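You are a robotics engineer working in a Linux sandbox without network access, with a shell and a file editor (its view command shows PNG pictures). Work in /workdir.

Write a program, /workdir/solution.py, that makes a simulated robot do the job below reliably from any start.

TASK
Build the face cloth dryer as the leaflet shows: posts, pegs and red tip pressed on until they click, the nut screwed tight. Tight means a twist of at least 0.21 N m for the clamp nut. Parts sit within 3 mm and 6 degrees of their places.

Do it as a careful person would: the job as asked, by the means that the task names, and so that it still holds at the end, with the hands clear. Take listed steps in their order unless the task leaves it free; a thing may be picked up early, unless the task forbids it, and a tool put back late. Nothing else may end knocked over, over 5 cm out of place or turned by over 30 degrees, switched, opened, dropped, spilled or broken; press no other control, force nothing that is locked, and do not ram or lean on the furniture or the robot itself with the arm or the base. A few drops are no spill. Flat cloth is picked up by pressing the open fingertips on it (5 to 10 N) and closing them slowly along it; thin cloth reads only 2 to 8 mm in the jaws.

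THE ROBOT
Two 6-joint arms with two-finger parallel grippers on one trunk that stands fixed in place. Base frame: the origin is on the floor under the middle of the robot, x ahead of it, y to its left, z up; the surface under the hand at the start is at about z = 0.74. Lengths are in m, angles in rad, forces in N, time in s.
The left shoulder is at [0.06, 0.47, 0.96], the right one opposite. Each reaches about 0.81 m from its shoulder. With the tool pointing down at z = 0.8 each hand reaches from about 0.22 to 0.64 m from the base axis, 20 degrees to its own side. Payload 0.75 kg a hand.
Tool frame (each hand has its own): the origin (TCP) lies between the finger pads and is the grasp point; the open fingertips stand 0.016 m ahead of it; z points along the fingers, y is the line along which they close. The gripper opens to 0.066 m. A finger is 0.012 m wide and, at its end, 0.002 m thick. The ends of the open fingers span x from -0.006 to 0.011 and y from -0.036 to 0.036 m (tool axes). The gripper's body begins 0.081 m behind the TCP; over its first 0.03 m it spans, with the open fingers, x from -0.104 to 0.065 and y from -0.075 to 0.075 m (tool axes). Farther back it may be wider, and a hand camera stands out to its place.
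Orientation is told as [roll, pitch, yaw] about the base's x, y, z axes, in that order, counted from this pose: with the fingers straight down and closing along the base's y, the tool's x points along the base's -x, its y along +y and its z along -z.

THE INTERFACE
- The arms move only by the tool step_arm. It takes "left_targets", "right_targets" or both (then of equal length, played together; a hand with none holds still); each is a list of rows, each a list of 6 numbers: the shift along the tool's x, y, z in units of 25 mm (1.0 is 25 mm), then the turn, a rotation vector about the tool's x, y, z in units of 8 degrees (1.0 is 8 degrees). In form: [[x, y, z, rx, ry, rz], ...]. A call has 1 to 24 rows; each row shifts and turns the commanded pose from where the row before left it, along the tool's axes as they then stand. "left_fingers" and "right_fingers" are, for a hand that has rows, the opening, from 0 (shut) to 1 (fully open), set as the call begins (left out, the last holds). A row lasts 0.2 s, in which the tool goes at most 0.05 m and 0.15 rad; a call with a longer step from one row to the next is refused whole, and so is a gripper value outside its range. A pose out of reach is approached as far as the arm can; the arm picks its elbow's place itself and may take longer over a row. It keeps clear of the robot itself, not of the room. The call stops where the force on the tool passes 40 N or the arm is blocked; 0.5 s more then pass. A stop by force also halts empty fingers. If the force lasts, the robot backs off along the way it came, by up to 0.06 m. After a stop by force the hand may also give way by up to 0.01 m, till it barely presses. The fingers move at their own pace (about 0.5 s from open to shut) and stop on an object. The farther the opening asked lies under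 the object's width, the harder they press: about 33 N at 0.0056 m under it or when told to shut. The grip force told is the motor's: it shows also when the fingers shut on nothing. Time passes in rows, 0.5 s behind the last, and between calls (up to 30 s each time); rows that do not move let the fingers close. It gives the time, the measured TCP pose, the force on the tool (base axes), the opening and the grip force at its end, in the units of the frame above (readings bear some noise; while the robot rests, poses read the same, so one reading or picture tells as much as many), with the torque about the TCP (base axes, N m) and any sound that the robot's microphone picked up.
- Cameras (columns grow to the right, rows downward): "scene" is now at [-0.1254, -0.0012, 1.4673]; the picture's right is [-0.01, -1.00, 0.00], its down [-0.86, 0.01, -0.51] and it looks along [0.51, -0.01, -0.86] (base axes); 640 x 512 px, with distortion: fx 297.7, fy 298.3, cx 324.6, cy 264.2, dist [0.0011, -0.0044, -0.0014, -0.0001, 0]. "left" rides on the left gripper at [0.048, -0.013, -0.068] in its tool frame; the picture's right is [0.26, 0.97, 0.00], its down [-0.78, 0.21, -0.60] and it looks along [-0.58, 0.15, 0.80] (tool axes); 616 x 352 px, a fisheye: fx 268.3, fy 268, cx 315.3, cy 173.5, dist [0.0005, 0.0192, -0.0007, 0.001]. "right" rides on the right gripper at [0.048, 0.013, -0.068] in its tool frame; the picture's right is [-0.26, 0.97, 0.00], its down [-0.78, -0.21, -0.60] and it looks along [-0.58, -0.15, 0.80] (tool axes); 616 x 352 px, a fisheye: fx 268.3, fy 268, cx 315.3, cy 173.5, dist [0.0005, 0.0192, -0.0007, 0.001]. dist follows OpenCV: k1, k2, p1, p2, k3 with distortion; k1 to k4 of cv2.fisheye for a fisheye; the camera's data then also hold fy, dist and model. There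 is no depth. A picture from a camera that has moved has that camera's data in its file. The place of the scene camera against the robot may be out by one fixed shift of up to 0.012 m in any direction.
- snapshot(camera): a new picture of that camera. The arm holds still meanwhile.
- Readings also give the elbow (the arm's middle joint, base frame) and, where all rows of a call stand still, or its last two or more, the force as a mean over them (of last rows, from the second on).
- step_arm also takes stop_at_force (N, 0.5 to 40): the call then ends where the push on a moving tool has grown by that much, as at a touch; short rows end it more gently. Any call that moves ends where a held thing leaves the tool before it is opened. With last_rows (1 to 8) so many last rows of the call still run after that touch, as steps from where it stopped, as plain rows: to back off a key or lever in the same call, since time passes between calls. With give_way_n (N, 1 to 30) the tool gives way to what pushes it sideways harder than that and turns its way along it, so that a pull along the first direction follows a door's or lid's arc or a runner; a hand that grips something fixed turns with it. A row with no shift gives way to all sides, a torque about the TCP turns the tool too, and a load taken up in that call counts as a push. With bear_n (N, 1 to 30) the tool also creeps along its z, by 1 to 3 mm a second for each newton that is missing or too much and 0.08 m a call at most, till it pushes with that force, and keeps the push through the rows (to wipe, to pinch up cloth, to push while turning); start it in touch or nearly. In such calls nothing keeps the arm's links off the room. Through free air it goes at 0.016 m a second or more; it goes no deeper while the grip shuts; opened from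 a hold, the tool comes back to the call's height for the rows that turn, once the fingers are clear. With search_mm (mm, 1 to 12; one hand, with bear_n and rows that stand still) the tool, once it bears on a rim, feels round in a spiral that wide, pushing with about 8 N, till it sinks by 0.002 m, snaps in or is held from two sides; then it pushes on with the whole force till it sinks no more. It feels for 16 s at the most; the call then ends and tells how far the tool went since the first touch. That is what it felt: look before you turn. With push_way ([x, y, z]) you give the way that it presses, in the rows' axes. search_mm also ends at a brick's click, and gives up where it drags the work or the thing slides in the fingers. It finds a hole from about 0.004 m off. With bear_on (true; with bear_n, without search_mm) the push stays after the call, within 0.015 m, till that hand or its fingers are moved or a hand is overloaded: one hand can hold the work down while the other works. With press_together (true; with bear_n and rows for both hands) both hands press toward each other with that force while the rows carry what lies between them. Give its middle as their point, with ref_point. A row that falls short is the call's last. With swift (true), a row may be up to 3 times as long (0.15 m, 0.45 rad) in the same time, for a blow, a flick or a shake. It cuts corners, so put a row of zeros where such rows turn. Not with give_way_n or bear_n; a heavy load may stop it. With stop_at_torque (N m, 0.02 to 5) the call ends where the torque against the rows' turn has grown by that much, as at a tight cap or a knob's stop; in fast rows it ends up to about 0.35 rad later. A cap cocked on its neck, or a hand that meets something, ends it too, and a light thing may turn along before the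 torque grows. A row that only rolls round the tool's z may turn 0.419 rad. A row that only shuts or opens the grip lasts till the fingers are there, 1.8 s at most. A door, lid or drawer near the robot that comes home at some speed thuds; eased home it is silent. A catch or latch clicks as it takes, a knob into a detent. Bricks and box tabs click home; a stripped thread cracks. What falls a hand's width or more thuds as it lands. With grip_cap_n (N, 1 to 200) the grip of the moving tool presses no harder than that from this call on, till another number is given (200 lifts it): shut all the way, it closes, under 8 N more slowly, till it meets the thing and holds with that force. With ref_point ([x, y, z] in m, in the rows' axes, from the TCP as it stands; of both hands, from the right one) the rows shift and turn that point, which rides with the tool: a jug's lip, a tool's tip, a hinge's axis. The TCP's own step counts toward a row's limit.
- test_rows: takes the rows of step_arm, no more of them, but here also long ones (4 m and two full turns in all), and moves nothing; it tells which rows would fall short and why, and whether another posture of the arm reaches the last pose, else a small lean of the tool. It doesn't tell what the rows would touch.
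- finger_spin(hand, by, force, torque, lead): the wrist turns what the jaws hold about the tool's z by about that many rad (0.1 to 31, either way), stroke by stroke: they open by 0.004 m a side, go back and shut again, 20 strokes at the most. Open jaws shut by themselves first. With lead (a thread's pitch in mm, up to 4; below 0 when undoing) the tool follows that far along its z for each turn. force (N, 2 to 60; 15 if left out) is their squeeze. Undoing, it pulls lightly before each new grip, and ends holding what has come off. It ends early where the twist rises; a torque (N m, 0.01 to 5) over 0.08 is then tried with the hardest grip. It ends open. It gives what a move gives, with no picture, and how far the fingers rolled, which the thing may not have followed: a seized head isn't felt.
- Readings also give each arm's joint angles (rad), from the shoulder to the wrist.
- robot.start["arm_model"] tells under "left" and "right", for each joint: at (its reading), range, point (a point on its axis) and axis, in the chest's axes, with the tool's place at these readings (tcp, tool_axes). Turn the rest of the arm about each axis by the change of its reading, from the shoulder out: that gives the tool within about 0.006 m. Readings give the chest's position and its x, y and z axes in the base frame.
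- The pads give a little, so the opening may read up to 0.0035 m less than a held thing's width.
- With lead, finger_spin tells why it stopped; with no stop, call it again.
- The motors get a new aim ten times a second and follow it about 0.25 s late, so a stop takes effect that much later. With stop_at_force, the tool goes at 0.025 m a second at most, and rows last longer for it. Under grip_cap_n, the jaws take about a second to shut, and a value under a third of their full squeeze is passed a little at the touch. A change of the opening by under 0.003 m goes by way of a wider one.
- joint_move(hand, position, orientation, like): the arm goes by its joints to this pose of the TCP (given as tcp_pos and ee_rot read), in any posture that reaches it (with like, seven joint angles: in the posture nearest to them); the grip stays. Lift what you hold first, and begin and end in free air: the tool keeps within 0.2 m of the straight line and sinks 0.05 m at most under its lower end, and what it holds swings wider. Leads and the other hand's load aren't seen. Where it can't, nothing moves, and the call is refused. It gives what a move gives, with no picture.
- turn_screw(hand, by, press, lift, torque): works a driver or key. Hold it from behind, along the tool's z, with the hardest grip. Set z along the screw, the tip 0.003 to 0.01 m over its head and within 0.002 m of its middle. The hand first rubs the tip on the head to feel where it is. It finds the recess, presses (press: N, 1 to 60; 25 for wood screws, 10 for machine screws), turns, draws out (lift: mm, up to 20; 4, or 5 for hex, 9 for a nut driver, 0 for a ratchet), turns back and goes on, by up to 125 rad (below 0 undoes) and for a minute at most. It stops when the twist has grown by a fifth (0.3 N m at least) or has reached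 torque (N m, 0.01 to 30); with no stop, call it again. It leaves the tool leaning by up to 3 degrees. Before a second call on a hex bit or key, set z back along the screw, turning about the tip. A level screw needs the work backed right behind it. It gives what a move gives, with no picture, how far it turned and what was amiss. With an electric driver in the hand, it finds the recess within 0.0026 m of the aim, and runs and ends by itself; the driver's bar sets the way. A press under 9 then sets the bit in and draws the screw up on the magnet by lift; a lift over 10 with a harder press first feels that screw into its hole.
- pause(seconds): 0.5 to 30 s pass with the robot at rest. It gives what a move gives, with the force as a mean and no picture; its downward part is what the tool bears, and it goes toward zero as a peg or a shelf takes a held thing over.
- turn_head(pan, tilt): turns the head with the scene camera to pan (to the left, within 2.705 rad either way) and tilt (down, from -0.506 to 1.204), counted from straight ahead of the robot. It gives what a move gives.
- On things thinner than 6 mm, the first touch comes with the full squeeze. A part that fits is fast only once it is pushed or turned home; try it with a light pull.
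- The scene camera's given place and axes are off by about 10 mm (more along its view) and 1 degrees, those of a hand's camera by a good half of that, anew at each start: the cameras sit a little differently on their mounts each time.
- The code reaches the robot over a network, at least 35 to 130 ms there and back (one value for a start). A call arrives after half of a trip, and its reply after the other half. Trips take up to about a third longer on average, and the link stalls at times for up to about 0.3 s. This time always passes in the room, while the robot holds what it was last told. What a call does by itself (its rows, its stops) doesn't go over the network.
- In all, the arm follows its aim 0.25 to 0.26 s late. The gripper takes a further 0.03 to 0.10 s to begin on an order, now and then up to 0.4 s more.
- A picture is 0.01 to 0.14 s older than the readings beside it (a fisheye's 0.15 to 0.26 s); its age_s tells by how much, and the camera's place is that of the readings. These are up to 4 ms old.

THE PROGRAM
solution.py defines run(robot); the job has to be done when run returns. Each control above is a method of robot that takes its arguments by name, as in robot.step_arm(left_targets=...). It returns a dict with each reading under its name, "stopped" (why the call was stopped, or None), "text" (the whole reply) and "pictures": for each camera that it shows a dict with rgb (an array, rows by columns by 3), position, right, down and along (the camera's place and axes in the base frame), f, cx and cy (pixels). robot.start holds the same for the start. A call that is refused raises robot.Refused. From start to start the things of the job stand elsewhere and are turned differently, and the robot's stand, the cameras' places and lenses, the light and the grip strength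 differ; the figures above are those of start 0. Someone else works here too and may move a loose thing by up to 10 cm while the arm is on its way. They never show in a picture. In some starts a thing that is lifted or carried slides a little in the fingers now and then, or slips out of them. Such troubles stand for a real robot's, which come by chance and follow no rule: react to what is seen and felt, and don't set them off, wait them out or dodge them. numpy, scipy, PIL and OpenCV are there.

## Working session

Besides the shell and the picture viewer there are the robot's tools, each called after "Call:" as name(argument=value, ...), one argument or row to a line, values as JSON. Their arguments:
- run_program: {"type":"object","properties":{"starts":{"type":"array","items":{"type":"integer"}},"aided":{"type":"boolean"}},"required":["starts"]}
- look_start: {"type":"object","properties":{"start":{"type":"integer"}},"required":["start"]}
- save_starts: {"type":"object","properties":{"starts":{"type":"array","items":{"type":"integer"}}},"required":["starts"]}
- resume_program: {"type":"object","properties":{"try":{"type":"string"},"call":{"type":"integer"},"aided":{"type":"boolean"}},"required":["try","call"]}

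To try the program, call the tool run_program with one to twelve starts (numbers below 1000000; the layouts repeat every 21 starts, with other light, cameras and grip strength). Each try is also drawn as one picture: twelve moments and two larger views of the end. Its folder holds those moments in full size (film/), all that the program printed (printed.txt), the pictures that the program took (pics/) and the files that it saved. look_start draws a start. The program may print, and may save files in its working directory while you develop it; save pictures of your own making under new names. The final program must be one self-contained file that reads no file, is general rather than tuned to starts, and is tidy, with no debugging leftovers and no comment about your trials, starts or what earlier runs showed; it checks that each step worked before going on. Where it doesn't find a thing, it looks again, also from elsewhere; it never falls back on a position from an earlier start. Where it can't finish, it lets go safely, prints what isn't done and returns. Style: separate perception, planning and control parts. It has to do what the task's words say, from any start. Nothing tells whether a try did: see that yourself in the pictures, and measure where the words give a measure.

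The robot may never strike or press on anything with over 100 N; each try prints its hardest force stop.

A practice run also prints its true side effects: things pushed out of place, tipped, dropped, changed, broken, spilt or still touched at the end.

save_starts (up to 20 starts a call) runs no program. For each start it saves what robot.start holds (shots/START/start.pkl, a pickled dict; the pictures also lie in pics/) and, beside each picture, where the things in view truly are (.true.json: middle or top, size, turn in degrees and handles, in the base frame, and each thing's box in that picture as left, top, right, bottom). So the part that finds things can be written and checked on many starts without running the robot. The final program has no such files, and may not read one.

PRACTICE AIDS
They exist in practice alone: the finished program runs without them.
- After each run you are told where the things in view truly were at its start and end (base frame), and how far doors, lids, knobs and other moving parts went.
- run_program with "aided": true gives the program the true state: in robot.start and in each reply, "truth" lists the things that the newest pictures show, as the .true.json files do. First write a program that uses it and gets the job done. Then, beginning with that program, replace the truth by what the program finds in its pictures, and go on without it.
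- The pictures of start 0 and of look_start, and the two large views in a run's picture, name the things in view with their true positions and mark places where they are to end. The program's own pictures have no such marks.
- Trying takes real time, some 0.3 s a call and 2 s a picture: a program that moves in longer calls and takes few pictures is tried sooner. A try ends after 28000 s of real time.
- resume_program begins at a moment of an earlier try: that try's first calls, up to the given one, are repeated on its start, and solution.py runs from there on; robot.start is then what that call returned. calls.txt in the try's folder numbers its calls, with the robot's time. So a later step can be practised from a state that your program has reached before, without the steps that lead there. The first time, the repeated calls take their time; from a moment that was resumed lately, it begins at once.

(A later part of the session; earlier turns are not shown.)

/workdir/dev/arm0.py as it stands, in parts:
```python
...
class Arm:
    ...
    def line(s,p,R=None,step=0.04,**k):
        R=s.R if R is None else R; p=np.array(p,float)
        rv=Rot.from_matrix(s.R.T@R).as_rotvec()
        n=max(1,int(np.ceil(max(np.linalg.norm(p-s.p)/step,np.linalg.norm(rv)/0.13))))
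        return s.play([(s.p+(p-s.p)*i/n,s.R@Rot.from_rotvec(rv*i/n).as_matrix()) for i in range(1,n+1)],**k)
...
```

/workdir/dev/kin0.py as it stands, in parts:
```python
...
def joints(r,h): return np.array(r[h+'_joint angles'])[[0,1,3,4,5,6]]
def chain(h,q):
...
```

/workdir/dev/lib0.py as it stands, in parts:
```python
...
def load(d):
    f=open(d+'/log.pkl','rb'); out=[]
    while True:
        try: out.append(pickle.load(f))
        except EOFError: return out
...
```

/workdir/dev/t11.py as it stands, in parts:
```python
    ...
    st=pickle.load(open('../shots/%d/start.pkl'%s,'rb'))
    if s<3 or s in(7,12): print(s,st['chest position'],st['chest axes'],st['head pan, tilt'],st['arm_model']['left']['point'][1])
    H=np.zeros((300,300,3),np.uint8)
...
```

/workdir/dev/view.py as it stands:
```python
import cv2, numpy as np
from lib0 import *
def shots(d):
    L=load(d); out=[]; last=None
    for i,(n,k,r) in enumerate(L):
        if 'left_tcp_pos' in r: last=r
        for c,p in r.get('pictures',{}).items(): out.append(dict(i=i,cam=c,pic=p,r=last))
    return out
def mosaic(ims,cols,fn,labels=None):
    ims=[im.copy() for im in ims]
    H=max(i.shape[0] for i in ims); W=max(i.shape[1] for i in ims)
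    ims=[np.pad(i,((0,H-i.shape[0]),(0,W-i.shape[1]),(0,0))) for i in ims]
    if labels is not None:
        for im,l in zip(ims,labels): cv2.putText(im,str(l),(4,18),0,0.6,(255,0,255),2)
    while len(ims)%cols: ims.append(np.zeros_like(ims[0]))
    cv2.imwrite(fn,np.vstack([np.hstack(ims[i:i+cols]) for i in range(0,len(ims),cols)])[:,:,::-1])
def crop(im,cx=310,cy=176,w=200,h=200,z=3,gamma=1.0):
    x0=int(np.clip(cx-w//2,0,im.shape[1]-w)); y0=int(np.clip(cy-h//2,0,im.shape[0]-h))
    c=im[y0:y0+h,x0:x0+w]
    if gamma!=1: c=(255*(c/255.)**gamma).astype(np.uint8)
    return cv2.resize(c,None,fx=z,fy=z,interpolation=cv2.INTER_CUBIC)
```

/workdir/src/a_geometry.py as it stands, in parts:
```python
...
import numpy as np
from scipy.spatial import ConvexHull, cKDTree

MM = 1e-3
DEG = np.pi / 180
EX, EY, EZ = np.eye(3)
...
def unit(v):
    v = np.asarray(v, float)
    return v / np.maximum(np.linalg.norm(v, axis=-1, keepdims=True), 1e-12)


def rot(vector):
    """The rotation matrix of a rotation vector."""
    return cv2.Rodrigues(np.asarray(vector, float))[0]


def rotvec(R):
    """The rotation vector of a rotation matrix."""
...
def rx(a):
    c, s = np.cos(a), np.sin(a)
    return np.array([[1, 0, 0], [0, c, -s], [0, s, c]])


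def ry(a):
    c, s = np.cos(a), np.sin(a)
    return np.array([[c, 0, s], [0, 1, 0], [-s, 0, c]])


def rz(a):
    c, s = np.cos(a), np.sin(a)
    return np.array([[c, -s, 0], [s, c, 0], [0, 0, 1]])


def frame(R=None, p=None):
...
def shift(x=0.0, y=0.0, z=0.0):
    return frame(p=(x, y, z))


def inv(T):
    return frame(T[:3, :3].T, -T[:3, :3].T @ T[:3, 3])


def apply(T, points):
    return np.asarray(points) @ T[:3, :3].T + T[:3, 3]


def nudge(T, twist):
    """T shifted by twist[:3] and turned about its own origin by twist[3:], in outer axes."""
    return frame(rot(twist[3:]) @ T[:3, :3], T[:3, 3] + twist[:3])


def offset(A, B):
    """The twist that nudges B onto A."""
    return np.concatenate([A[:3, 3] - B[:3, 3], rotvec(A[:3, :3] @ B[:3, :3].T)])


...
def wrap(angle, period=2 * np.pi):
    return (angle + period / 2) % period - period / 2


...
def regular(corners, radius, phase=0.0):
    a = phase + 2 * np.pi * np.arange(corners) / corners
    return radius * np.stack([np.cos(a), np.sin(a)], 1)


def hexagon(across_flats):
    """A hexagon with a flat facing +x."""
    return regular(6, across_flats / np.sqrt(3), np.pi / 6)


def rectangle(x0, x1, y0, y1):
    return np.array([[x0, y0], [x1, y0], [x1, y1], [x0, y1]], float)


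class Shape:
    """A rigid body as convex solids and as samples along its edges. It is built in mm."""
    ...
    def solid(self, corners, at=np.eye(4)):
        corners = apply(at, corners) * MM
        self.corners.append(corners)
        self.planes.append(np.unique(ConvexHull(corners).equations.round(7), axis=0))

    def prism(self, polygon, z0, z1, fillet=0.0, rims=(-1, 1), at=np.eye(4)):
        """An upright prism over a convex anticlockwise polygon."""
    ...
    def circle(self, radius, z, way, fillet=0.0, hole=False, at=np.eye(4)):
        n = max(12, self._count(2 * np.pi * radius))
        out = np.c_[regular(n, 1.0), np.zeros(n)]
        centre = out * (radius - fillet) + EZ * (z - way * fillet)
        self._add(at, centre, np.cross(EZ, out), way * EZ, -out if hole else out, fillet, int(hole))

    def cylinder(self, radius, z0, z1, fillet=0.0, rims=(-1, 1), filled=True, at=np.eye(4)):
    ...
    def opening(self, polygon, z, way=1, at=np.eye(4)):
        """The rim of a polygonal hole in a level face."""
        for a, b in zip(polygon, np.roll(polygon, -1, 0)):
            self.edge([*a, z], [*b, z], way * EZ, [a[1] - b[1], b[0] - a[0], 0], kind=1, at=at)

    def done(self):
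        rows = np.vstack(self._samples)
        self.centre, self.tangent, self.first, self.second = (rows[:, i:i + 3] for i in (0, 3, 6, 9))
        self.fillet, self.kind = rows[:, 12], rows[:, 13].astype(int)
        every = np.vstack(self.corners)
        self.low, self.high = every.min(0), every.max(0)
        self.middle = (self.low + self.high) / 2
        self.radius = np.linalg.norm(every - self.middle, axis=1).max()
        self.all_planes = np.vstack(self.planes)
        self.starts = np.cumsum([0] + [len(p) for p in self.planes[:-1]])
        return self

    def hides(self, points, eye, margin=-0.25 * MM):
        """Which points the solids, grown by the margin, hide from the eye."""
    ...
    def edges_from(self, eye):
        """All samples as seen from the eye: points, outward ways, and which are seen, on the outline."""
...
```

View /workdir/v/a.png

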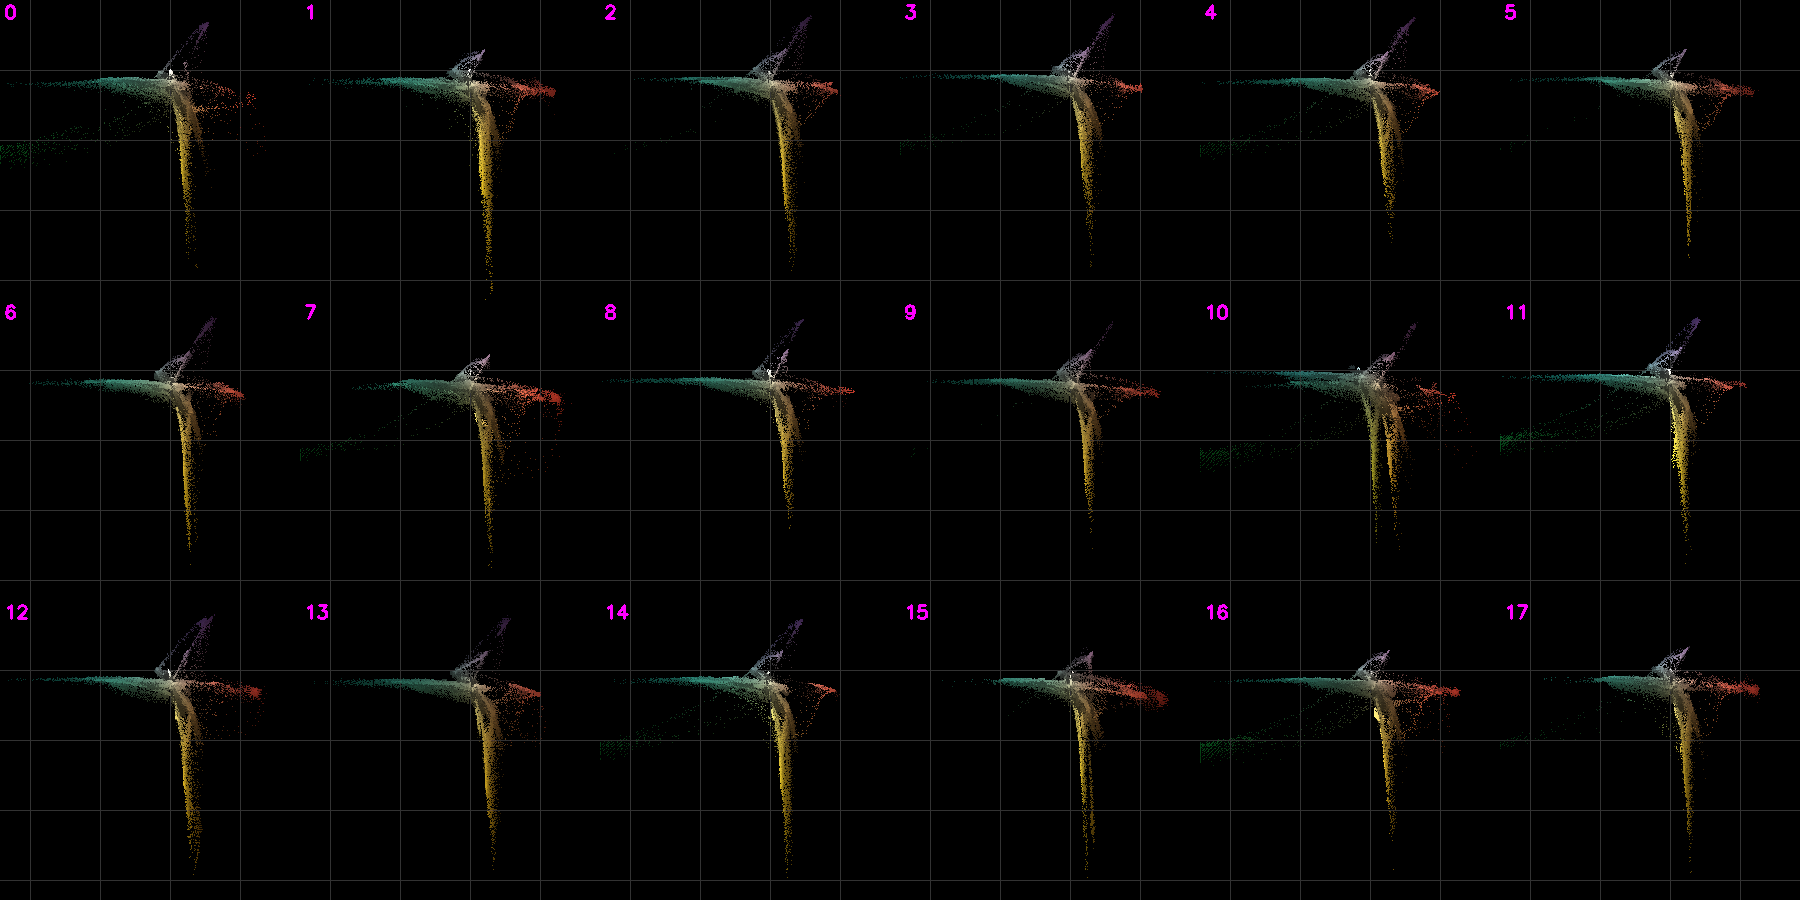

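View /workdir/v/b.png

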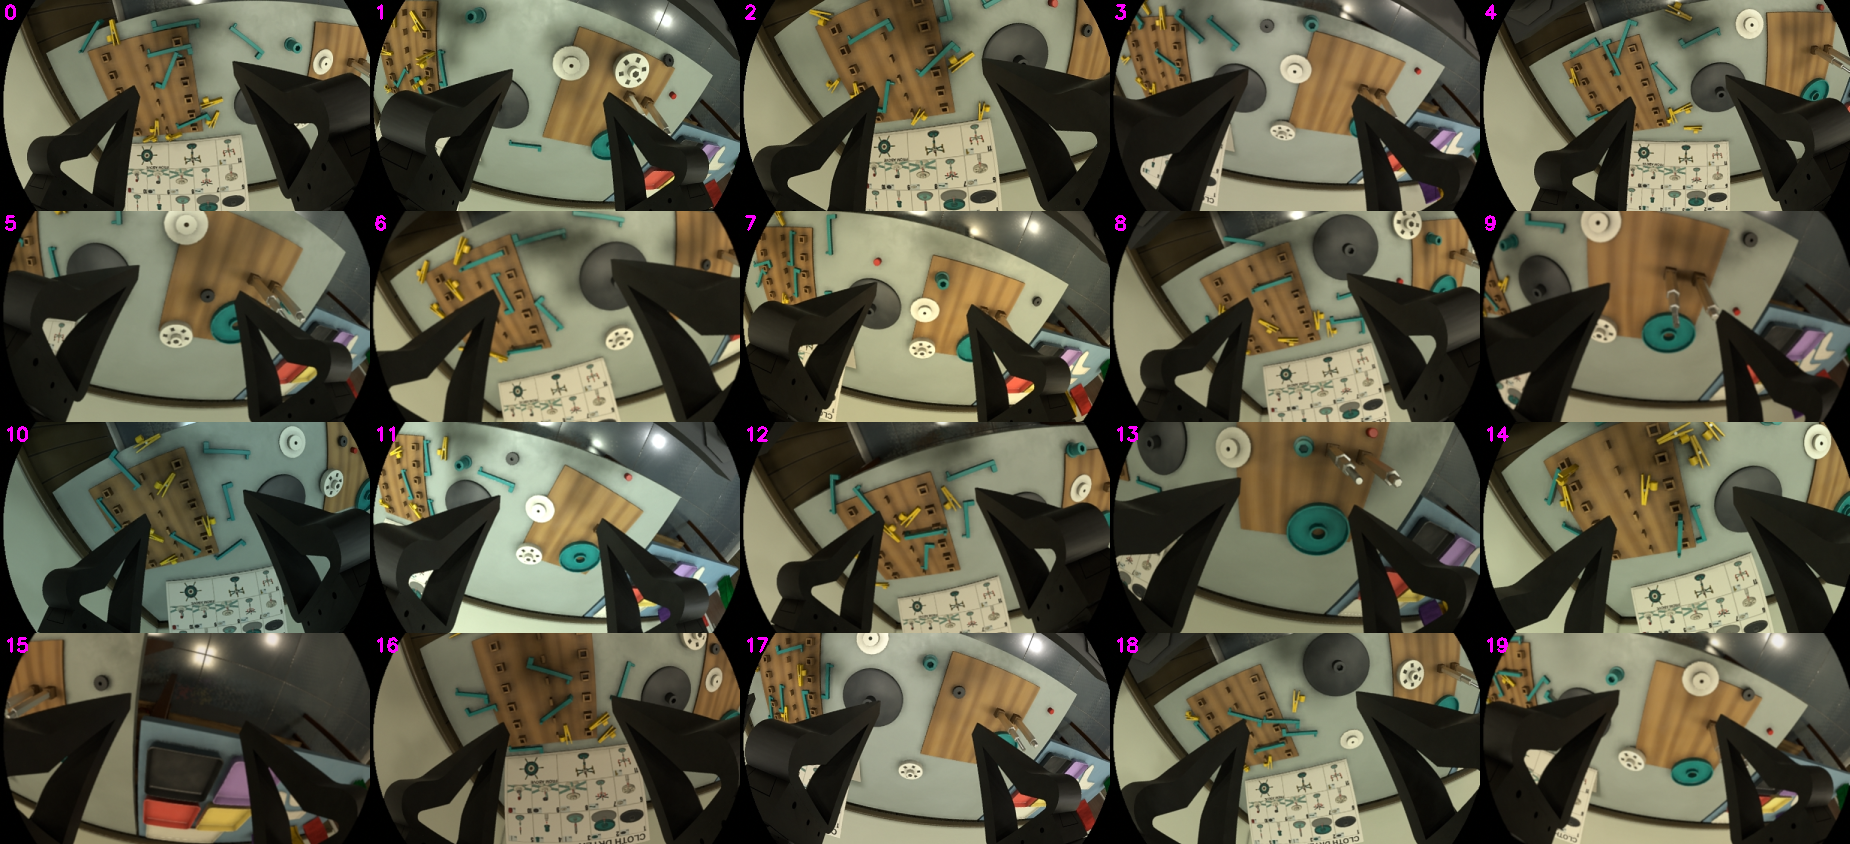

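```bash
cd /workdir && cat > src/b_kinematics.py <<'EOF'


# ======================================================================
# Kinematics of one arm
# ======================================================================

def _turns(axis, angles):
    """Rotations about a coordinate axis (1 is y, 2 is z), one for each angle."""
    i, j = ((2, 0), (0, 1))[axis - 1]
    R = np.zeros((len(angles), 3, 3))
    R[:, axis, axis] = 1
    R[:, i, i] = R[:, j, j] = np.cos(angles)
    R[:, j, i] = np.sin(angles)
    R[:, i, j] = -R[:, j, i]
    return R


class Chain:
    """Waist, shoulder, elbow, forearm roll, wrist pitch and wrist roll."""

    UPPER = np.array([0.05955, 0.0, 0.3])
    FORE, HAND = 0.2997, 0.1995
    LOW = np.array([-3.05, -1.81, 0.035, -3.05, -1.83, -3.05])
    HIGH = np.array([3.05, 1.22, 3.10, 3.05, 2.19, 3.05])

    def __init__(self, shoulder):
        self.shoulder = np.array(shoulder, float)

    def links(self, q):
        """Elbows, wrists and tool frames for rows of joint angles."""
        q = np.atleast_2d(q)
        R = _turns(2, q[:, 0]) @ _turns(1, q[:, 1])
        elbow = self.shoulder + R @ self.UPPER
        R = R @ _turns(1, q[:, 2])
        wrist = elbow + R[:, :, 2] * self.FORE
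        T = np.tile(np.eye(4), (len(q), 1, 1))
        T[:, :3, :3] = R @ _turns(2, q[:, 3]) @ _turns(1, q[:, 4]) @ _turns(2, q[:, 5])
        T[:, :3, 3] = wrist + T[:, :3, 2] * self.HAND
        return elbow, wrist, T

    def tool(self, q):
        return self.links(q)[2][0]

    def jacobian(self, q):
        """How the tool's twist, in base axes, follows the joints."""
        elbow, wrist, T = (x[0] for x in self.links(q))
        side, fore = rz(q[0])[:, 1], unit(wrist - elbow)
        axes = np.array([EZ, side, side, fore, rot(fore * q[3]) @ side, T[:3, 2]])
        pivots = np.array([self.shoulder, self.shoulder, elbow, wrist, wrist, wrist])
        return np.vstack([np.cross(axes, T[:3, 3] - pivots).T, axes.T])

    def solve(self, T):
        """Both wrist postures for each tool frame, (n, 2, 6); not a number where out of reach."""
        T = np.reshape(T, (-1, 4, 4))
        way = T[:, :3, 3] - T[:, :3, 2] * self.HAND - self.shoulder
        upper, crook = np.linalg.norm(self.UPPER), np.arctan2(self.UPPER[0], self.UPPER[2])
        cosine = ((way ** 2).sum(1) - upper ** 2 - self.FORE ** 2) / (2 * upper * self.FORE)
        bend = np.where(np.abs(cosine) < 1, np.arccos(np.clip(cosine, -1, 1)), np.nan)
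        waist = np.arctan2(way[:, 1], way[:, 0])
        lean = np.arctan2(np.hypot(way[:, 0], way[:, 1]), way[:, 2]) - crook
        lean = lean - np.arctan2(self.FORE * np.sin(bend), upper + self.FORE * np.cos(bend))
        M = (_turns(2, waist) @ _turns(1, lean + bend + crook)).transpose(0, 2, 1) @ T[:, :3, :3]
        postures = [[waist, lean, bend + crook, np.arctan2(s * M[:, 1, 2], s * M[:, 0, 2]),
                     s * np.arccos(np.clip(M[:, 2, 2], -1, 1)), np.arctan2(s * M[:, 2, 1], -s * M[:, 2, 0])]
                    for s in (1, -1)]
        return np.array(postures).transpose(2, 0, 1)

    def nearest(self, T, q):
        """The posture for one tool frame that is nearest to q, unwrapped; limits are not heeded."""
        steps = wrap(self.solve(T)[0] - q)
        return q + steps[np.argmin(np.nan_to_num(np.abs(steps).sum(1), nan=1e9))]
EOF
cat > src/d_vision.py <<'EOF'


# ======================================================================
# Perception: cameras, pictures and the fitting of shapes to their edges
# ======================================================================

class Rig:
    """Where a camera truly is. A hand's rig also knows the errors of its arm's readings.

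    Its errors: six joint offsets, a shift of the base, and a twist of the camera on its mount.
    """

    HAND_SIGMA = np.r_[np.array([.5, .5, .5, 1., 1.5, 6.]) * DEG, [1 * MM] * 3, [6 * MM] * 3, [1 * DEG] * 3]
    HEAD_SIGMA = np.r_[[1e-7] * 9, [10 * MM] * 3, [1 * DEG] * 3]

    def __init__(self, mount, chain=None):
        self.chain, self.nominal_mount = chain, mount
        self.errors = np.zeros(15)
        self.sigma = self.HAND_SIGMA if chain else self.HEAD_SIGMA
        self.white = np.full(3, 150.0)

    @property
    def mount(self):
        return nudge(self.nominal_mount, self.errors[9:])

    def tool(self, joints_read):
        if not self.chain:
            return np.eye(4)
        return shift(*self.errors[6:9]) @ self.chain.tool(joints_read + self.errors[:6])

    def sensitivity(self, joints_read):
        """How the tool and the camera move with the errors: twists about the base's origin."""
        tool, camera = np.zeros((6, 15)), np.zeros((6, 15))
        T = self.tool(joints_read)
        if self.chain:
            tool[:, :6] = about_origin(T[:3, 3]) @ self.chain.jacobian(joints_read + self.errors[:6])
            tool[:3, 6:9] = np.eye(3)
        camera[:, 9:] = about_origin((T @ self.mount)[:3, 3]) @ np.kron(np.eye(2), T[:3, :3])
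        return tool, tool + camera


def about_origin(point):
    """The matrix that restates a twist about this point as a twist about the origin."""
    M = np.eye(6)
    M[:3, 3:] = np.cross(np.eye(3), point)
    return M


def camera_frame(data):
    u, _, v = np.linalg.svd(np.c_[data["right"], data["down"], data["along"]])
    return frame(u @ v, data["position"])


def ramp(x, zero, one):
    return np.clip((x - zero) / (one - zero), 0, 1)


class Picture:
    """A picture with its lens, its colours, and the parts of the robot that are in the way."""

    def __init__(self, data, rig, joints_read=None, opening=0.0, other_hands=()):
        self.rgb, self.rig, self.joints_read, self.opening = data["rgb"], rig, joints_read, opening
        self.focal = np.array([data["f"], data.get("fy", data["f"])])
        self.middle = np.array([data["cx"], data["cy"]])
        self.warp, self.fisheye = np.array(data["dist"]), data["model"] == "fisheye"
        self.size = np.array(self.rgb.shape[1::-1])
        self.other_hands = list(other_hands)
        self.jitter = np.zeros(6)
        self.luma_chroma = cv2.cvtColor(self.rgb.astype(np.float32), cv2.COLOR_RGB2YCrCb)
        self.refresh()

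    def refresh(self):
        """Redo what depends on the rig: the colour maps and the mask of the hand's own fingers."""
        self._colours = {}
        self.in_lens = np.ones(self.rgb.shape[:2], bool)
        if self.fisheye:
            lit = np.argwhere(cv2.blur(self.rgb.max(2), (3, 3)) > 30)[::7, ::-1]
            v, u = np.indices(self.in_lens.shape)
            reach = min(np.linalg.norm(lit - self.middle, axis=1).max(initial=0), 1.15 * self.focal[0]) - 6
            self.in_lens = np.hypot(u - self.middle[0], v - self.middle[1]) < reach
        self.in_lens[:3], self.in_lens[-3:], self.in_lens[:, :3], self.in_lens[:, -3:] = (False,) * 4
        self.clear = self.in_lens & ~self._fingers() if self.rig.chain else self.in_lens

    def _fingers(self):
        mask = np.zeros(self.rgb.shape[:2], np.uint8)
        for side in finger_frames(self.opening):
            for outline in FINGER.wires:
                seen = apply(inv(self.rig.mount) @ side, outline)
                pixels = self.pixels(seen[seen[:, 2] > 2 * MM])
                if len(pixels) > 2:
                    cv2.fillConvexPoly(mask, cv2.convexHull(pixels.round().astype(np.int32)), 1)
        return cv2.dilate(mask, np.ones((7, 7), np.uint8)) > 0

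    @property
    def tool(self):
        return nudge(self.rig.tool(self.joints_read), self.jitter)

    @property
    def pose(self):
        return self.tool @ self.rig.mount

    def pixels(self, points):
        """Where points given in the camera's frame show."""
        k = self.warp
        if self.fisheye:
            r = np.maximum(np.hypot(points[:, 0], points[:, 1]), 1e-9)
            angle = np.minimum(np.arctan2(r, points[:, 2]), 1.6)
            a2 = angle * angle
            flat = points[:, :2] * (angle * (1 + a2 * (k[0] + a2 * (k[1] + a2 * (k[2] + a2 * k[3])))) / r)[:, None]
        else:
            x = np.clip(points[:, :2] / np.maximum(points[:, 2:], 1e-6), -2, 2)
            r2, xy = (x * x).sum(1, keepdims=True), x[:, :1] * x[:, 1:]
            flat = x * (1 + r2 * (k[0] + r2 * (k[1] + r2 * k[4]))) + 2 * xy * k[2:4] + (r2 + 2 * x * x) * k[3:1:-1]
        return flat * self.focal + self.middle

    def project(self, points):
        return self.pixels(apply(inv(self.pose), points))

    def lookup(self, image, pixels):
        at = np.clip(pixels.round().astype(int), 0, self.size - 1)
        return image[at[..., 1], at[..., 0]]

    def colour(self, name):
        """How surely each pixel has this colour, from 0 to 1, against the table's own shade."""
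        if name not in self._colours:
            level = (cv2.GaussianBlur(self.rgb.astype(np.float32), (0, 0), 0.6) + 4) / self.rig.white.astype(np.float32)
            red, blue = np.log(level[..., 0] / level[..., 1]), np.log(level[..., 2] / level[..., 1])
            light, plain = level.mean(2), ramp(np.hypot(red, blue), 0.4, 0.25)
            self._colours[name] = {
                "teal": lambda: ramp(red, -0.15, -0.5) * ramp(blue, -0.7, -0.4) * ramp(level[..., 1], 0.08, 0.16),
                "yellow": lambda: ramp(blue + 1.5 * red, -0.15, -0.55) * ramp(red, -0.1, 0.05) * ramp(light, 0.1, 0.2),
                "red": lambda: ramp(red + 0.7 * np.minimum(blue, 0), 0.25, 0.6) * ramp(level[..., 0], 0.15, 0.3),
                "wood": lambda: ramp(red, 0.12, 0.28) * ramp(blue, -0.12, -0.3) * ramp(light, 0.08, 0.16),
                "white": lambda: plain * ramp(light + 2 * np.clip(red, -0.1, 0.12), 1.05, 1.3),
                "dark": lambda: plain * ramp(light, 0.68, 0.52),
                "table": lambda: ramp(np.hypot(red, blue), 0.16, 0.08) * ramp(light, 0.5, 0.65) * ramp(light, 1.4, 1.2),
            }[name]().astype(np.float32)
        return self._colours[name]

    def profiles(self, image, pixels, normals, steps):
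        """The image along each normal, at these steps from its pixel."""
        total = 0
        for aside in (-0.8, 0.0, 0.8):
            at = (pixels + aside * normals[:, ::-1] * [1, -1])[:, None] + normals[:, None] * steps[None, :, None]
            at = at.astype(np.float32)
            total = total + cv2.remap(image, at[..., 0], at[..., 1], cv2.INTER_LINEAR, borderMode=cv2.BORDER_REPLICATE)
        return total / 3

    def find_edges(self, pixels, normals, reach):
        """The distance along each normal to a clear edge near by, and its weight."""
        steps = np.arange(-reach - 1.5, reach + 1.51, 0.5)
        profile = self.profiles(self.luma_chroma, pixels, normals, steps)
        slope, steps = (profile[:, 3:] - profile[:, :-3]) / 1.5, (steps[3:] + steps[:-3]) / 2
        gain = 150 / self.rig.white.mean()
        strength = 10 * np.sqrt(gain * (slope ** 2 @ [1, 4, 4]) / (profile[:, 1:-2, 0] + 10))
        inner = strength[:, 1:-1]
        peak = (inner >= strength[:, :-2]) & (inner > strength[:, 2:])
        score = np.where(peak, np.sqrt(inner) * np.exp(-0.5 * (steps[1:-1] / (0.7 * reach)) ** 2), 0)
        row, best = np.arange(len(pixels)), score.argmax(1) + 1
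        a, b, c = (strength[row, best + i] for i in (-1, 0, 1))
        found = steps[best] + 0.5 * np.clip(0.5 * (a - c) / np.minimum(a - 2 * b + c, -1e-6), -1, 1)
        return found, np.where(score.max(1) > 0, ramp(b, 1.5, 6.5), 0)

    def find_border(self, pixels, normals, reach, inside, outside, known):
        """The distance along each outward normal to where one map gives way to another, and its weight."""
        steps = np.arange(-reach - 3.0, reach + 3.1)
        valid = self.lookup(known, pixels[:, None] + normals[:, None] * steps[None, :, None])
        within, beyond = (self.profiles(image, pixels, normals, steps) * valid for image in (inside, outside))
        within = (within[:, :-6] + within[:, 1:-5] + within[:, 2:-4]) / 3
        beyond = (beyond[:, 4:-2] + beyond[:, 5:-1] + beyond[:, 6:]) / 3
        steps, match = steps[3:-3], within * beyond
        row, best = np.arange(len(pixels)), (match * (1 - 0.5 * np.abs(steps) / reach)).argmax(1)
        return steps[best], ramp(match[row, best], 0.15, 0.6)


class Body:
    """A thing with a shape, a colour and a pose in the base frame."""

    def __init__(self, name, shape, colour=None, pose=None):
        self.name, self.shape, self.colour, self.pose = name, shape, colour, pose

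    @property
    def middle(self):
        return apply(self.pose, self.shape.middle)


class Edges:
    """The samples of a shape's edges that one picture can show."""

    def __init__(self, picture, shape, pose, blockers=(), outline_only=False, known=None):
        camera = picture.pose
        eye, to_camera = apply(inv(pose), camera[:3, 3]), inv(camera) @ pose
        points, outward, seen, outline = shape.edges_from(eye)
        keep = np.flatnonzero(seen & outline if outline_only else seen)
        local = apply(to_camera, points[keep])
        pixels, depth = picture.pixels(local), np.linalg.norm(local, axis=1)
        along = picture.pixels(local + 1e-4 * shape.tangent[keep] @ to_camera[:3, :3].T) - pixels
        out = picture.pixels(local + 1e-4 * outward[keep] @ to_camera[:3, :3].T) - pixels
        normals = unit(along[:, ::-1] * [1, -1])
        normals *= np.sign((normals * out).sum(1, keepdims=True) + 1e-12)
        good = np.linalg.norm(along, axis=1) > 0.25e-4 * picture.focal[0] / depth
        self.facing = int(good.sum())
        good &= picture.lookup(picture.clear if known is None else known, pixels)
        if good.any():
            good[good] = ~shape.hides(points[keep[good]], eye)
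        world = apply(pose, points[keep])
        for other in blockers:
            if good.any():
                back = inv(other.pose)
                good[good] = ~other.shape.hides(apply(back, world[good]), apply(back, camera[:3, 3]), 0.3 * MM)
        self.index, self.outline = keep[good], outline[keep[good]]
        self.points, self.pixels, self.normals = world[good], pixels[good], normals[good]
        moved = [picture.pixels(local[good] + 1e-5 * axis) for axis in camera[:3, :3]]
        self.gradient = np.stack([((m - self.pixels) * self.normals).sum(1) for m in moved], 1) / 1e-5

    def __len__(self):
        return len(self.points)

    def response(self, pivot):
        """How far each sample moves along its normal, in pixels, for a twist about the pivot."""
        return np.c_[self.gradient, np.cross(self.points - pivot, self.gradient)]


def in_the_way(picture, body, others):
    """Those of the other bodies that may hide some of this one."""
    eye = picture.pose[:3, 3]
    sight = body.middle - eye
    found = []
    for other in list(others) + picture.other_hands:
        if other is not body and other.pose is not None:
            share = np.clip((other.middle - eye) @ sight / (sight @ sight), 0, 1)
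            if np.linalg.norm(other.middle - eye - share * sight) < other.shape.radius + share * body.shape.radius:
                found.append(other)
    return found


def spread(millimetres, degrees, axes=np.eye(3)):
    """The covariance of a twist, from its spreads along and about these axes."""
    both = np.kron(np.eye(2), axes)
    sigma = np.r_[np.broadcast_to(millimetres, 3) * MM, np.broadcast_to(degrees, 3) * DEG]
    return both @ np.diag(sigma ** 2) @ both.T


class Fit:
    """A joint least-squares fit of bodies, and if asked of the rigs, to the edges in some pictures.

    Each body comes with the covariance of its pose, about its middle. Each picture may be off its
    rig's prediction by a small jitter, but for the anchor, in whose frame the result is then exact.
    """

    JITTER = np.array([0.3 * MM] * 3 + [0.1 * DEG] * 3)
    SAMPLES_WORTH = 60

    def __init__(self, pictures, doubts, others=(), rigs=(), anchor=None):
        self.pictures, self.bodies, self.others, self.rigs = list(pictures), list(doubts), list(others), list(rigs)
        self.first_poses = [self._centred(body) for body in self.bodies]
        blocks = [np.linalg.inv(doubts[body]) for body in self.bodies]
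        blocks += [np.diag((self.JITTER * (1e-3 if p is anchor else 1)) ** -2) for p in self.pictures]
        blocks += [np.diag(rig.sigma ** -2) for rig in self.rigs]
        ends = np.cumsum([len(block) for block in blocks])
        self.columns = {id(thing): np.arange(end - len(block), end)
                        for thing, block, end in zip(self.bodies + self.pictures + self.rigs, blocks, ends)}
        self.prior = block_diag(*blocks)
        self.information = self.prior

    @staticmethod
    def _centred(body):
        return frame(body.pose[:3, :3], body.middle)

    def _measure(self, picture, shape, pose, colour, reach, blockers, known=None):
        edges = Edges(picture, shape, pose, blockers, outline_only=colour is not None, known=known)
        if len(edges) < 6:
            return None
        if colour is None:
            found, weight = picture.find_edges(edges.pixels, edges.normals, reach)
        else:
            inside = picture.colour(colour)
            outside = picture.colour("table") if colour == "wood" else 1 - inside
            found, weight = picture.find_border(edges.pixels, edges.normals, reach, inside, outside,
                                                picture.clear if known is None else known)
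        return edges, found, weight * min(1.0, self.SAMPLES_WORTH / len(edges))

    def _terms(self, reach, by_colour):
        """Per picture and body: the unknowns concerned, their effects, the offsets found, their weights."""
        for picture in self.pictures:
            rig_moves = picture.rig.sensitivity(picture.joints_read) if picture.rig in self.rigs else None
            for body in self.bodies:
                if by_colour and body.colour is None:
                    continue
                blockers = in_the_way(picture, body, self.bodies + self.others)
                seen = self._measure(picture, body.shape, body.pose, body.colour if by_colour else None, reach, blockers)
                if seen:
                    edges, found, weight = seen
                    columns = [self.columns[id(body)], self.columns[id(picture)]]
                    effects = [edges.response(body.middle), -edges.response(picture.tool[:3, 3])]
                    if rig_moves:
                        columns.append(self.columns[id(picture.rig)])
                        effects.append(-edges.response(np.zeros(3)) @ rig_moves[1])
                    yield np.concatenate(columns), np.hstack(effects), found, weight
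            if rig_moves and picture.rig.chain:
                yield from self._finger_terms(picture, rig_moves, reach, by_colour)

    def _finger_terms(self, picture, rig_moves, reach, by_colour):
        for side in finger_frames(picture.opening):
            seen = self._measure(picture, FINGER, picture.tool @ side, "finger" if by_colour else None,
                                 reach, (), picture.in_lens)
            if seen:
                edges, found, weight = seen
                effects = edges.response(np.zeros(3)) @ (rig_moves[0] - rig_moves[1])
                yield self.columns[id(picture.rig)], effects, found, weight / len(self.pictures)

    def _step(self, reach, by_colour):
        terms = list(self._terms(reach, by_colour))
        drift = [offset(self._centred(body), first) for body, first in zip(self.bodies, self.first_poses)]
        drift = np.concatenate(drift + [p.jitter for p in self.pictures] + [rig.errors for rig in self.rigs])
        step = np.zeros(len(drift))
        for scale in reach * np.array([0.7, 0.4, 0.3, 0.3]):
            self.information, pull = self.prior.copy(), -self.prior @ drift
            for columns, effects, found, weight in terms:
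                misfit = (found - effects @ step[columns]) / scale
                weighted = effects.T * (weight / (1 + misfit ** 2) ** 2 / max(0.35 * reach, 0.4) ** 2)
                self.information[np.ix_(columns, columns)] += weighted @ effects
                pull[columns] += weighted @ found
            step = np.linalg.solve(self.information, pull)
        for body in self.bodies:
            body.pose = nudge(self._centred(body), step[self.columns[id(body)]]) @ shift(*-body.shape.middle)
        for picture in self.pictures:
            picture.jitter = picture.jitter + step[self.columns[id(picture)]]
        for rig in self.rigs:
            rig.errors = rig.errors + step[self.columns[id(rig)]]

    def run(self, by_colour=(), by_edges=(3, 2, 1.5, 1.2)):
        """Steps with these reaches in pixels: first to the borders of colours, then to all edges."""
        for reach in by_colour:
            self._step(reach, True)
        for reach in by_edges:
            self._step(reach, False)
        return self

    def covariance(self, body):
        columns = self.columns[id(body)]
        return np.linalg.inv(self.information)[np.ix_(columns, columns)]


def support(pictures, body, others=()):
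    """The share of a body's visible edges that the pictures confirm, and how many were visible."""
    confirmed = visible = 0
    for picture in pictures:
        edges = Edges(picture, body.shape, body.pose, in_the_way(picture, body, others))
        if len(edges):
            found, weight = picture.find_edges(edges.pixels, edges.normals, 1.5)
            weight = weight * (np.abs(found) < 0.8)
            if body.colour not in (None, "white", "wood"):
                within = picture.lookup(picture.colour(body.colour), edges.pixels - 2 * edges.normals)
                weight = weight * np.where(edges.outline, ramp(within, 0.1, 0.4), 1)
            confirmed, visible = confirmed + weight.sum(), visible + len(edges)
    return confirmed / max(visible, 1), visible
EOF
sed -i 's/^from scipy.spatial import ConvexHull, cKDTree/from scipy.linalg import block_diag\nfrom scipy.spatial import ConvexHull, cKDTree/' src/a_geometry.py
python - <<'EOF'
import numpy as np
p=np.array([1.,2,3]); M=np.cross(np.eye(3),p); w=np.array([.1,.2,-.3]); print(M@w, np.cross(w,-p))
EOF
```

```text
[-1.2  0.6  0. ] [-1.2  0.6  0. ]
```

```bash
cd /workdir && cat > src/c_shapes.py <<'EOF'


# ======================================================================
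# Shapes of the parts, of their trays and of the gripper (in mm)
# ======================================================================

def foot_shape(thick=10, boss=14.7, hole=13.5):
    s = Shape(1.5)
    s.cylinder(boss, thick, 36, 0.3)
    s.opening(hexagon(hole), 36)
    s.spacing = 4
    s.cylinder(85, 0, thick, 0.5)
    return s.done()


def dish_shape(wall=2.7, floor=5.9, collar=20.3, hole=15.4):
    s = Shape(2)
    s.cylinder(collar, floor, 18)
    s.circle(hole, 18, 1, hole=True)
    s.spacing = 4
    s.cylinder(70, 0, 18, filled=False)
    s.circle(70 - wall, 18, 1, hole=True)
    s.solid([[*p, z] for p in regular(28, 70) for z in (0, floor)])
    ring = regular(20, 1.0)
    for a, b in zip(ring, np.roll(ring, -1, 0)):
        s.solid([[*(p * r), z] for p in (a, b) for r in (70.9 - wall, 70) for z in (0, 18)])
    return s.done()


def coupler_shape(flange=4.5, body=13.4, hole=13.4):
    s = Shape(1.2)
    s.cylinder(18, 0, flange, 0.4)
    s.cylinder(body, flange, 38, 0.4)
    s.opening(hexagon(hole), 38)
    return s.done()


def hub_shape(face=20, boss=14, hole=14.4, out=28.1, long=11.35, wide=10.35):
    s = Shape(1.5)
    s.cylinder(boss, face, 36)
    s.opening(hexagon(hole), 36)
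    for k in range(6):
        s.opening(rectangle(out - long / 2, out + long / 2, -wide / 2, wide / 2), face, at=frame(rz(k * np.pi / 3)))
    s.spacing = 2.5
    s.cylinder(42, 0, face)
    return s.done()


def cover_shape(disc=2.5, cap=18.2, hole=4.3):
    s = Shape(1.5)
    s.cylinder(cap, disc, 16)
    s.circle(hole, 16, 1, hole=True)
    s.spacing = 2.5
    s.cylinder(40, 0, disc)
    return s.done()


def rack_shape():
    s = Shape(3)
    for k in range(6):
        for y in (0, -186):
            s.prism(rectangle(-9.85, 9.85, -9.85, 9.85), 0, 15, at=shift(52 * k, y))
            s.opening(rectangle(-5.7, 5.7, -5.7, 5.7), 15, at=shift(52 * k, y))
        s.prism(rectangle(-7.8, 7.8, -2.8, 2.8), 0, 15, at=shift(52 * k, -85))
    s.spacing = 5
    s.prism(rectangle(-29, 288, -243.8, 23.9), -8, 0)
    return s.done()


def board_shape(x0=113, x1=204, y0=231, y1=34, half=11.7, high=15):
    s = Shape(3)
    for y in (0, -60):
        s.prism(rectangle(-half, half, -half, half), 0, high, at=shift(0, y))
    s.spacing = 5
    s.prism(rectangle(-x0, x1, -y0, y1), -8, 0)
    return s.done()


def finger_shape():
    s = Shape(1.5)
    s.prism(rectangle(-5, 5, 0, 2), -5, 16)
    return s.done()


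FINGER = finger_shape()


def finger_frames(opening):
    return shift(y=opening / 2), shift(y=-opening / 2) @ np.diag([1.0, -1, 1, 1])
EOF
python - <<'EOF'
import re
s=open('/workdir/src/a_geometry.py').read()
s=s.replace("""        self.starts = np.cumsum([0] + [len(p) for p in self.planes[:-1]])
""","""        self.starts = np.cumsum([0] + [len(p) for p in self.planes[:-1]])
        self.wires = []
""")
open('/workdir/src/a_geometry.py','w').write(s)
EOF
cat > dev/core.py <<'EOF'
"""dev: executes the src modules in one namespace"""
import glob,sys,os,pickle,time
sys.path.insert(0,'/workdir/dev')
from view import shots,mosaic,crop
from lib0 import load,Log,extra
for _f in sorted(glob.glob('/workdir/src/[a-z]_*.py')): exec(compile(open(_f).read(),_f,'exec'))
np.set_printoptions(precision=3,suppress=True,linewidth=200)
def tcp_of(r,h):
    a=r[h+'_ee_rot']; return frame(rz(a[2])@ry(a[1])@rx(a[0])@np.diag([-1.,1,-1]),r[h+'_tcp_pos'])
def q_of(r,h,ch):
    s=-1 if h=='left' else 1
    return ch.nearest(tcp_of(r,h),np.array(r[h+'_joint angles'])[[0,1,3,4,5,6]]*[s,1,1,s,1,s])
def rigs_of(start):
    R={h:Rig(inv(tcp_of(start,h))@camera_frame(start['pictures'][h]),Chain((.06,y,.96))) for h,y in (('left',.47),('right',-.47))}
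    R['scene']=Rig(camera_frame(start['pictures']['scene'])); return R
def pic_of(s,R):
    h=s['cam']
    return Picture(s['pic'],R[h]) if h=='scene' else Picture(s['pic'],R[h],q_of(s['r'],h,R[h].chain),s['r'][h+'_opening'])
def draw(pic,bodies,z=1,box=None,gamma=.8,fingers=False,others=()):
    a=[Edges(pic,b.shape,b.pose,in_the_way(pic,b,list(bodies)+list(others))).pixels for b in bodies if b.pose is not None]
    if fingers: a+=[Edges(pic,FINGER,pic.tool@f,known=pic.in_lens).pixels for f in finger_frames(pic.opening)]
    a=np.vstack(a+[np.zeros((0,2))])
    if box=='auto' and len(a): box=(*np.maximum(a.min(0).astype(int)-10,0),*(a.max(0).astype(int)+11))
    if box is None or box=='auto': box=(0,0,*pic.size)
    x0,y0,x1,y1=box; im=(255*(pic.rgb[y0:y1,x0:x1]/255.)**gamma).astype(np.uint8)
    if z>20: z=z/max(im.shape)
    im=cv2.resize(im,None,fx=z,fy=z,interpolation=cv2.INTER_CUBIC)
    for u in a: cv2.circle(im,tuple((((u-[x0,y0]+.5)*z-.5)*16).astype(int).tolist()),8 if z<1.6 else 14,(255,0,255),-1,cv2.LINE_AA,4)
    return im
def darkmask(P):
    m=np.mean([cv2.morphologyEx((cv2.blur(p.rgb.max(2),(3,3))<0.42*np.percentile(p.rgb.max(2),75)).astype(np.uint8),cv2.MORPH_OPEN,np.ones((11,11),np.uint8)) for p in P],0)>.6
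    m=cv2.dilate(m.astype(np.uint8),np.ones((9,9),np.uint8))==0
    for p in P: p.clear=p.in_lens&m
def table_white(P):
    f=np.vstack([cv2.blur(p.rgb,(3,3))[p.clear][::5] for p in P]).astype(float)+4; c=np.log(f[:,[0,2]]/f[:,1:2])
    k=(np.abs(c-[-.05,-.12])<[.3,.2]).all(1)&(f[:,1]>70); return np.median(f[k],0)
EOF
cd dev && cat > t12.py <<'EOF'
from core import *
Fit._finger_terms=lambda *a:iter(())
S=shots('../runs/009_start0'); R=rigs_of(S[0]['r'])
PL=[pic_of(s,R) for s in S[3:17]]; darkmask(PL)
PR=[pic_of(s,R) for s in shots('../runs/008_start0')[24::2]]; darkmask(PR)
R['left'].white=table_white(PL); R['right'].white=table_white(PR); print(R['left'].white,R['right'].white)
rack=Body('rack',rack_shape(),'wood',shift(.385,-.26,.748)); board=Body('board',board_shape(),'wood',shift(.468,.335,.748))
dish=Body('dish',dish_shape(),'teal',shift(.577,.288,.748)); foot=Body('foot',foot_shape(),'dark',shift(.587,-.046,.74)@frame(rz(-85*DEG)))
hub=Body('hub',hub_shape(),'white',shift(.663,.113,.748)@frame(rz(81*DEG))); cover=Body('cover',cover_shape(),'white',shift(.467,.147,.748))
B=[rack,board,dish,foot,hub,cover]
t=time.time()
F=Fit(PL+PR,{b:spread([12,12,.3],[.1,.1,3]) for b in B},rigs=[R['left'],R['right']]).run((40,30,20,12,8,5),(4,3,2,1.5,1.2,1.2)); print(time.time()-t)
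for h in ('left','right'): e=R[h].errors; print(h,e[:6]/DEG,e[6:12]/MM,e[12:]/DEG)
for b in B: print(b.name,b.pose[:3,3]*1000,rotvec(b.pose[:3,:3])/DEG,support(PL+PR,b,B))
print(np.std([p.jitter for p in PL],0)*1000,np.std([p.jitter for p in PR],0)*1000)
pickle.dump({h:(R[h].errors,R[h].white) for h in ('left','right')},open('rig0.pkl','wb'))
p=PL[8]; 
mosaic([draw(PL[i],B) for i in (0,3,8)]+[np.dstack([p.colour(c)*255 for c in cs]).astype(np.uint8) for cs in (('wood','teal','table'),('red','yellow','white'),('dark',)*3)],3,'../v/a.png')
EOF
python t12.py
```

```text
[166. 164. 133.] [142. 148. 123.]
6.360491752624512
left [ 0.457 -0.159 -0.086 -1.741  0.952 -3.092] [ 0.075  1.033 -0.044  3.149  0.182 -0.186] [-0.177 -0.199 -0.11 ]
right [-0.24  -0.225  0.306  0.101  0.945 -5.572] [ 0.053 -1.    -0.305  0.251  4.397 -8.006] [-0.161 -0.04  -0.257]
rack [ 379.257 -256.736  748.051] [ 0.076 -0.027 -0.198] (np.float64(0.8441189294187954), 34121)
board [466.001 334.042 748.508] [ 0.228 -0.032 -0.022] (np.float64(0.5487478686665817), 2386)
dish [575.061 286.559 747.331] [ 0.054 -0.014 -1.283] (np.float64(0.8896571049971675), 2507)
foot [583.808 -47.648 739.683] [ -0.215   0.253 -84.742] (np.float64(0.7290429332479026), 5040)
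hub [660.51  111.007 748.548] [-0.015  0.013 80.558] (np.float64(0.938582553876389), 2832)
cover [464.196 145.535 748.363] [-0.002 -0.043 -0.93 ] (np.float64(0.8183149925911715), 2571)
[0.074 0.131 0.071 0.723 0.714 0.575] [0.101 0.09  0.117 1.083 0.499 0.515]
```

View /workdir/v/a.png

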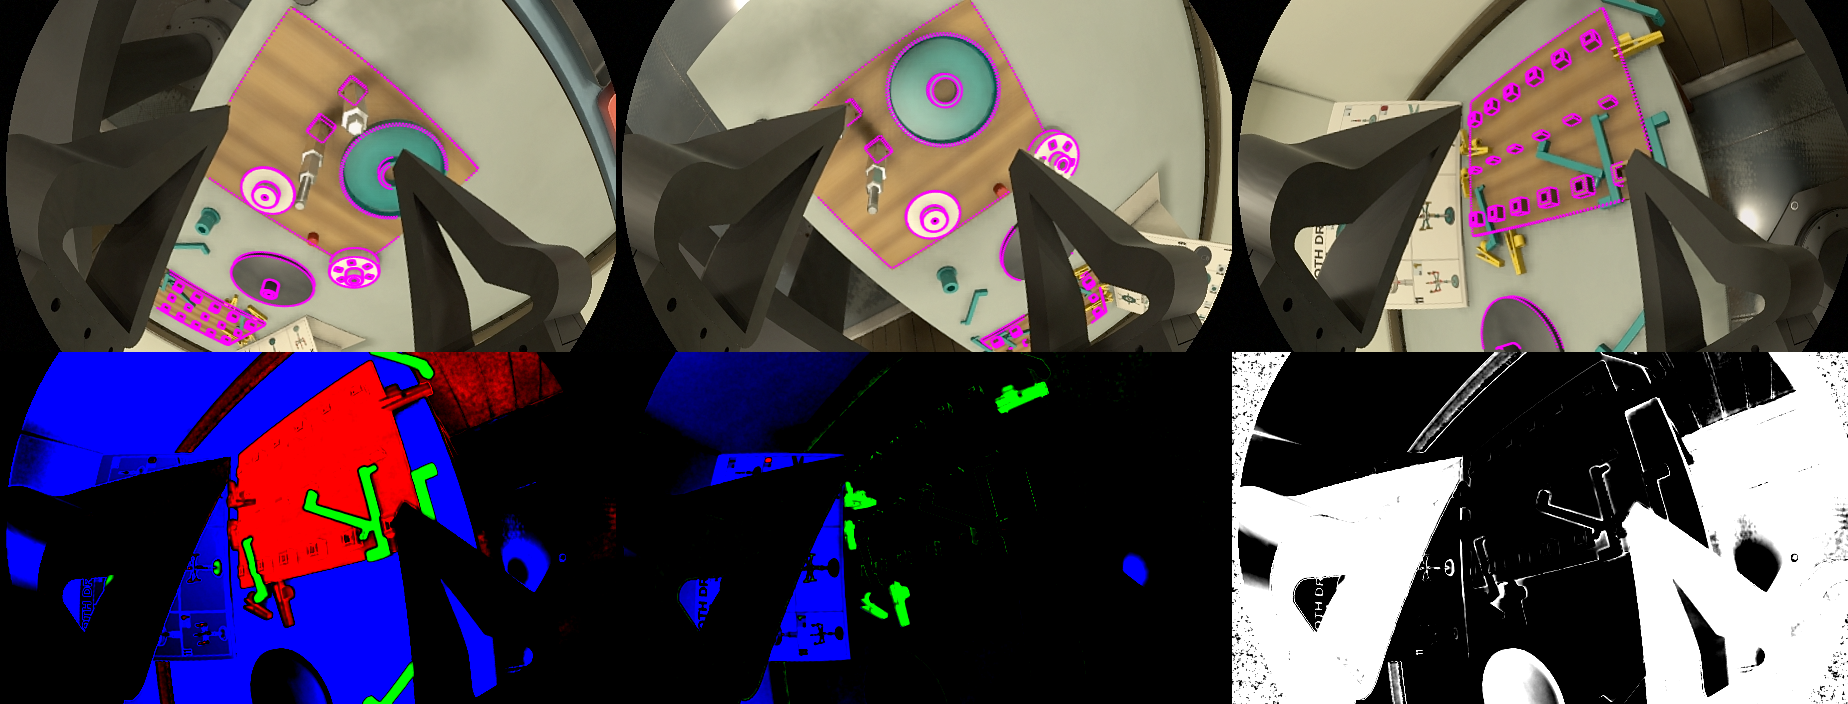

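```bash
cd /workdir/dev && cat > t13.py <<'EOF'
from core import *
S=shots('../runs/009_start0'); R=rigs_of(S[0]['r'])
for h,(e,w) in pickle.load(open('rig0.pkl','rb')).items(): R[h].errors=e; R[h].white=w
ids=list(range(17,27))+list(range(28,38))
P=[pic_of(S[i],R) for i in ids]
PL=[pic_of(s,R) for s in S[3:17]]; darkmask(PL)
TT=[R['right'].tool(q_of(S[i]['r'],'right',R['right'].chain)) for i in ids]
def carve(xs,ys,zs):
    G=np.stack(np.meshgrid(xs,ys,zs,indexing='ij'),-1).reshape(-1,3)*MM; out=np.zeros(len(G)); n=np.zeros(len(G))
    for p,T in zip(P,TT):
        uv=p.project(apply(T,G)).astype(np.float32); g=cv2.cvtColor(p.rgb,cv2.COLOR_RGB2GRAY).astype(np.float32)
        k=p.lookup(PL[0].clear,uv); g4=cv2.resize(g,None,fx=4,fy=4,interpolation=cv2.INTER_CUBIC); u=np.clip((uv*4+1.5).round().astype(int),0,[616*4-1,352*4-1])
        out+=k*ramp(g4[u[:,1],u[:,0]],78,100); n+=k
    return (out.reshape(len(xs),len(ys),len(zs))<1.3)&(n.reshape(len(xs),len(ys),len(zs))>2)
def show(V,a,b,z,step):
    im=cv2.cvtColor(cv2.resize((255-V.T.astype(np.uint8)*140),None,fx=z,fy=z,interpolation=cv2.INTER_NEAREST),cv2.COLOR_GRAY2RGB)
    for i,x in enumerate(a):
        if x%step==0: cv2.line(im,(i*z+z//2,0),(i*z+z//2,9999),(255,0,0) if x==0 else (180,200,255),1); cv2.putText(im,str(x),(i*z+2,10),0,.35,(0,0,200),1)
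    for i,x in enumerate(b):
        if x%step==0: cv2.line(im,(0,i*z+z//2),(9999,i*z+z//2),(255,0,0) if x==0 else (180,200,255),1); cv2.putText(im,str(x),(0,i*z),0,.35,(0,0,200),1)
    return im
xs,ys,zs=np.arange(-120,90,2),np.arange(-96,96,2),np.arange(-190,30,2)
V=carve(xs,ys,zs)
A=[show(V.any(1),xs,zs,5,20),show(V.any(0),ys,zs,5,20),show(V[:,:,(zs>-110)&(zs<-60)].any(2),xs,ys,5,20)]
xs,ys,zs=np.arange(-45,45),np.arange(-70,70),np.arange(-85,25)
V=carve(xs,ys,zs)
A+=[show(V[:,ys>20].any(1),xs,zs,5,10),show(V[np.abs(xs)<45].any(0),ys,zs,5,10)]
W=np.zeros(V.shape[:2],bool)
for z in (10,-20,-50): W^=V[:,:,list(zs).index(z)]
A.append(show(W.T,ys,xs,5,10))
mosaic(A,3,'../v/a.png')
EOF
python t13.py
```

```text
(no output)
```

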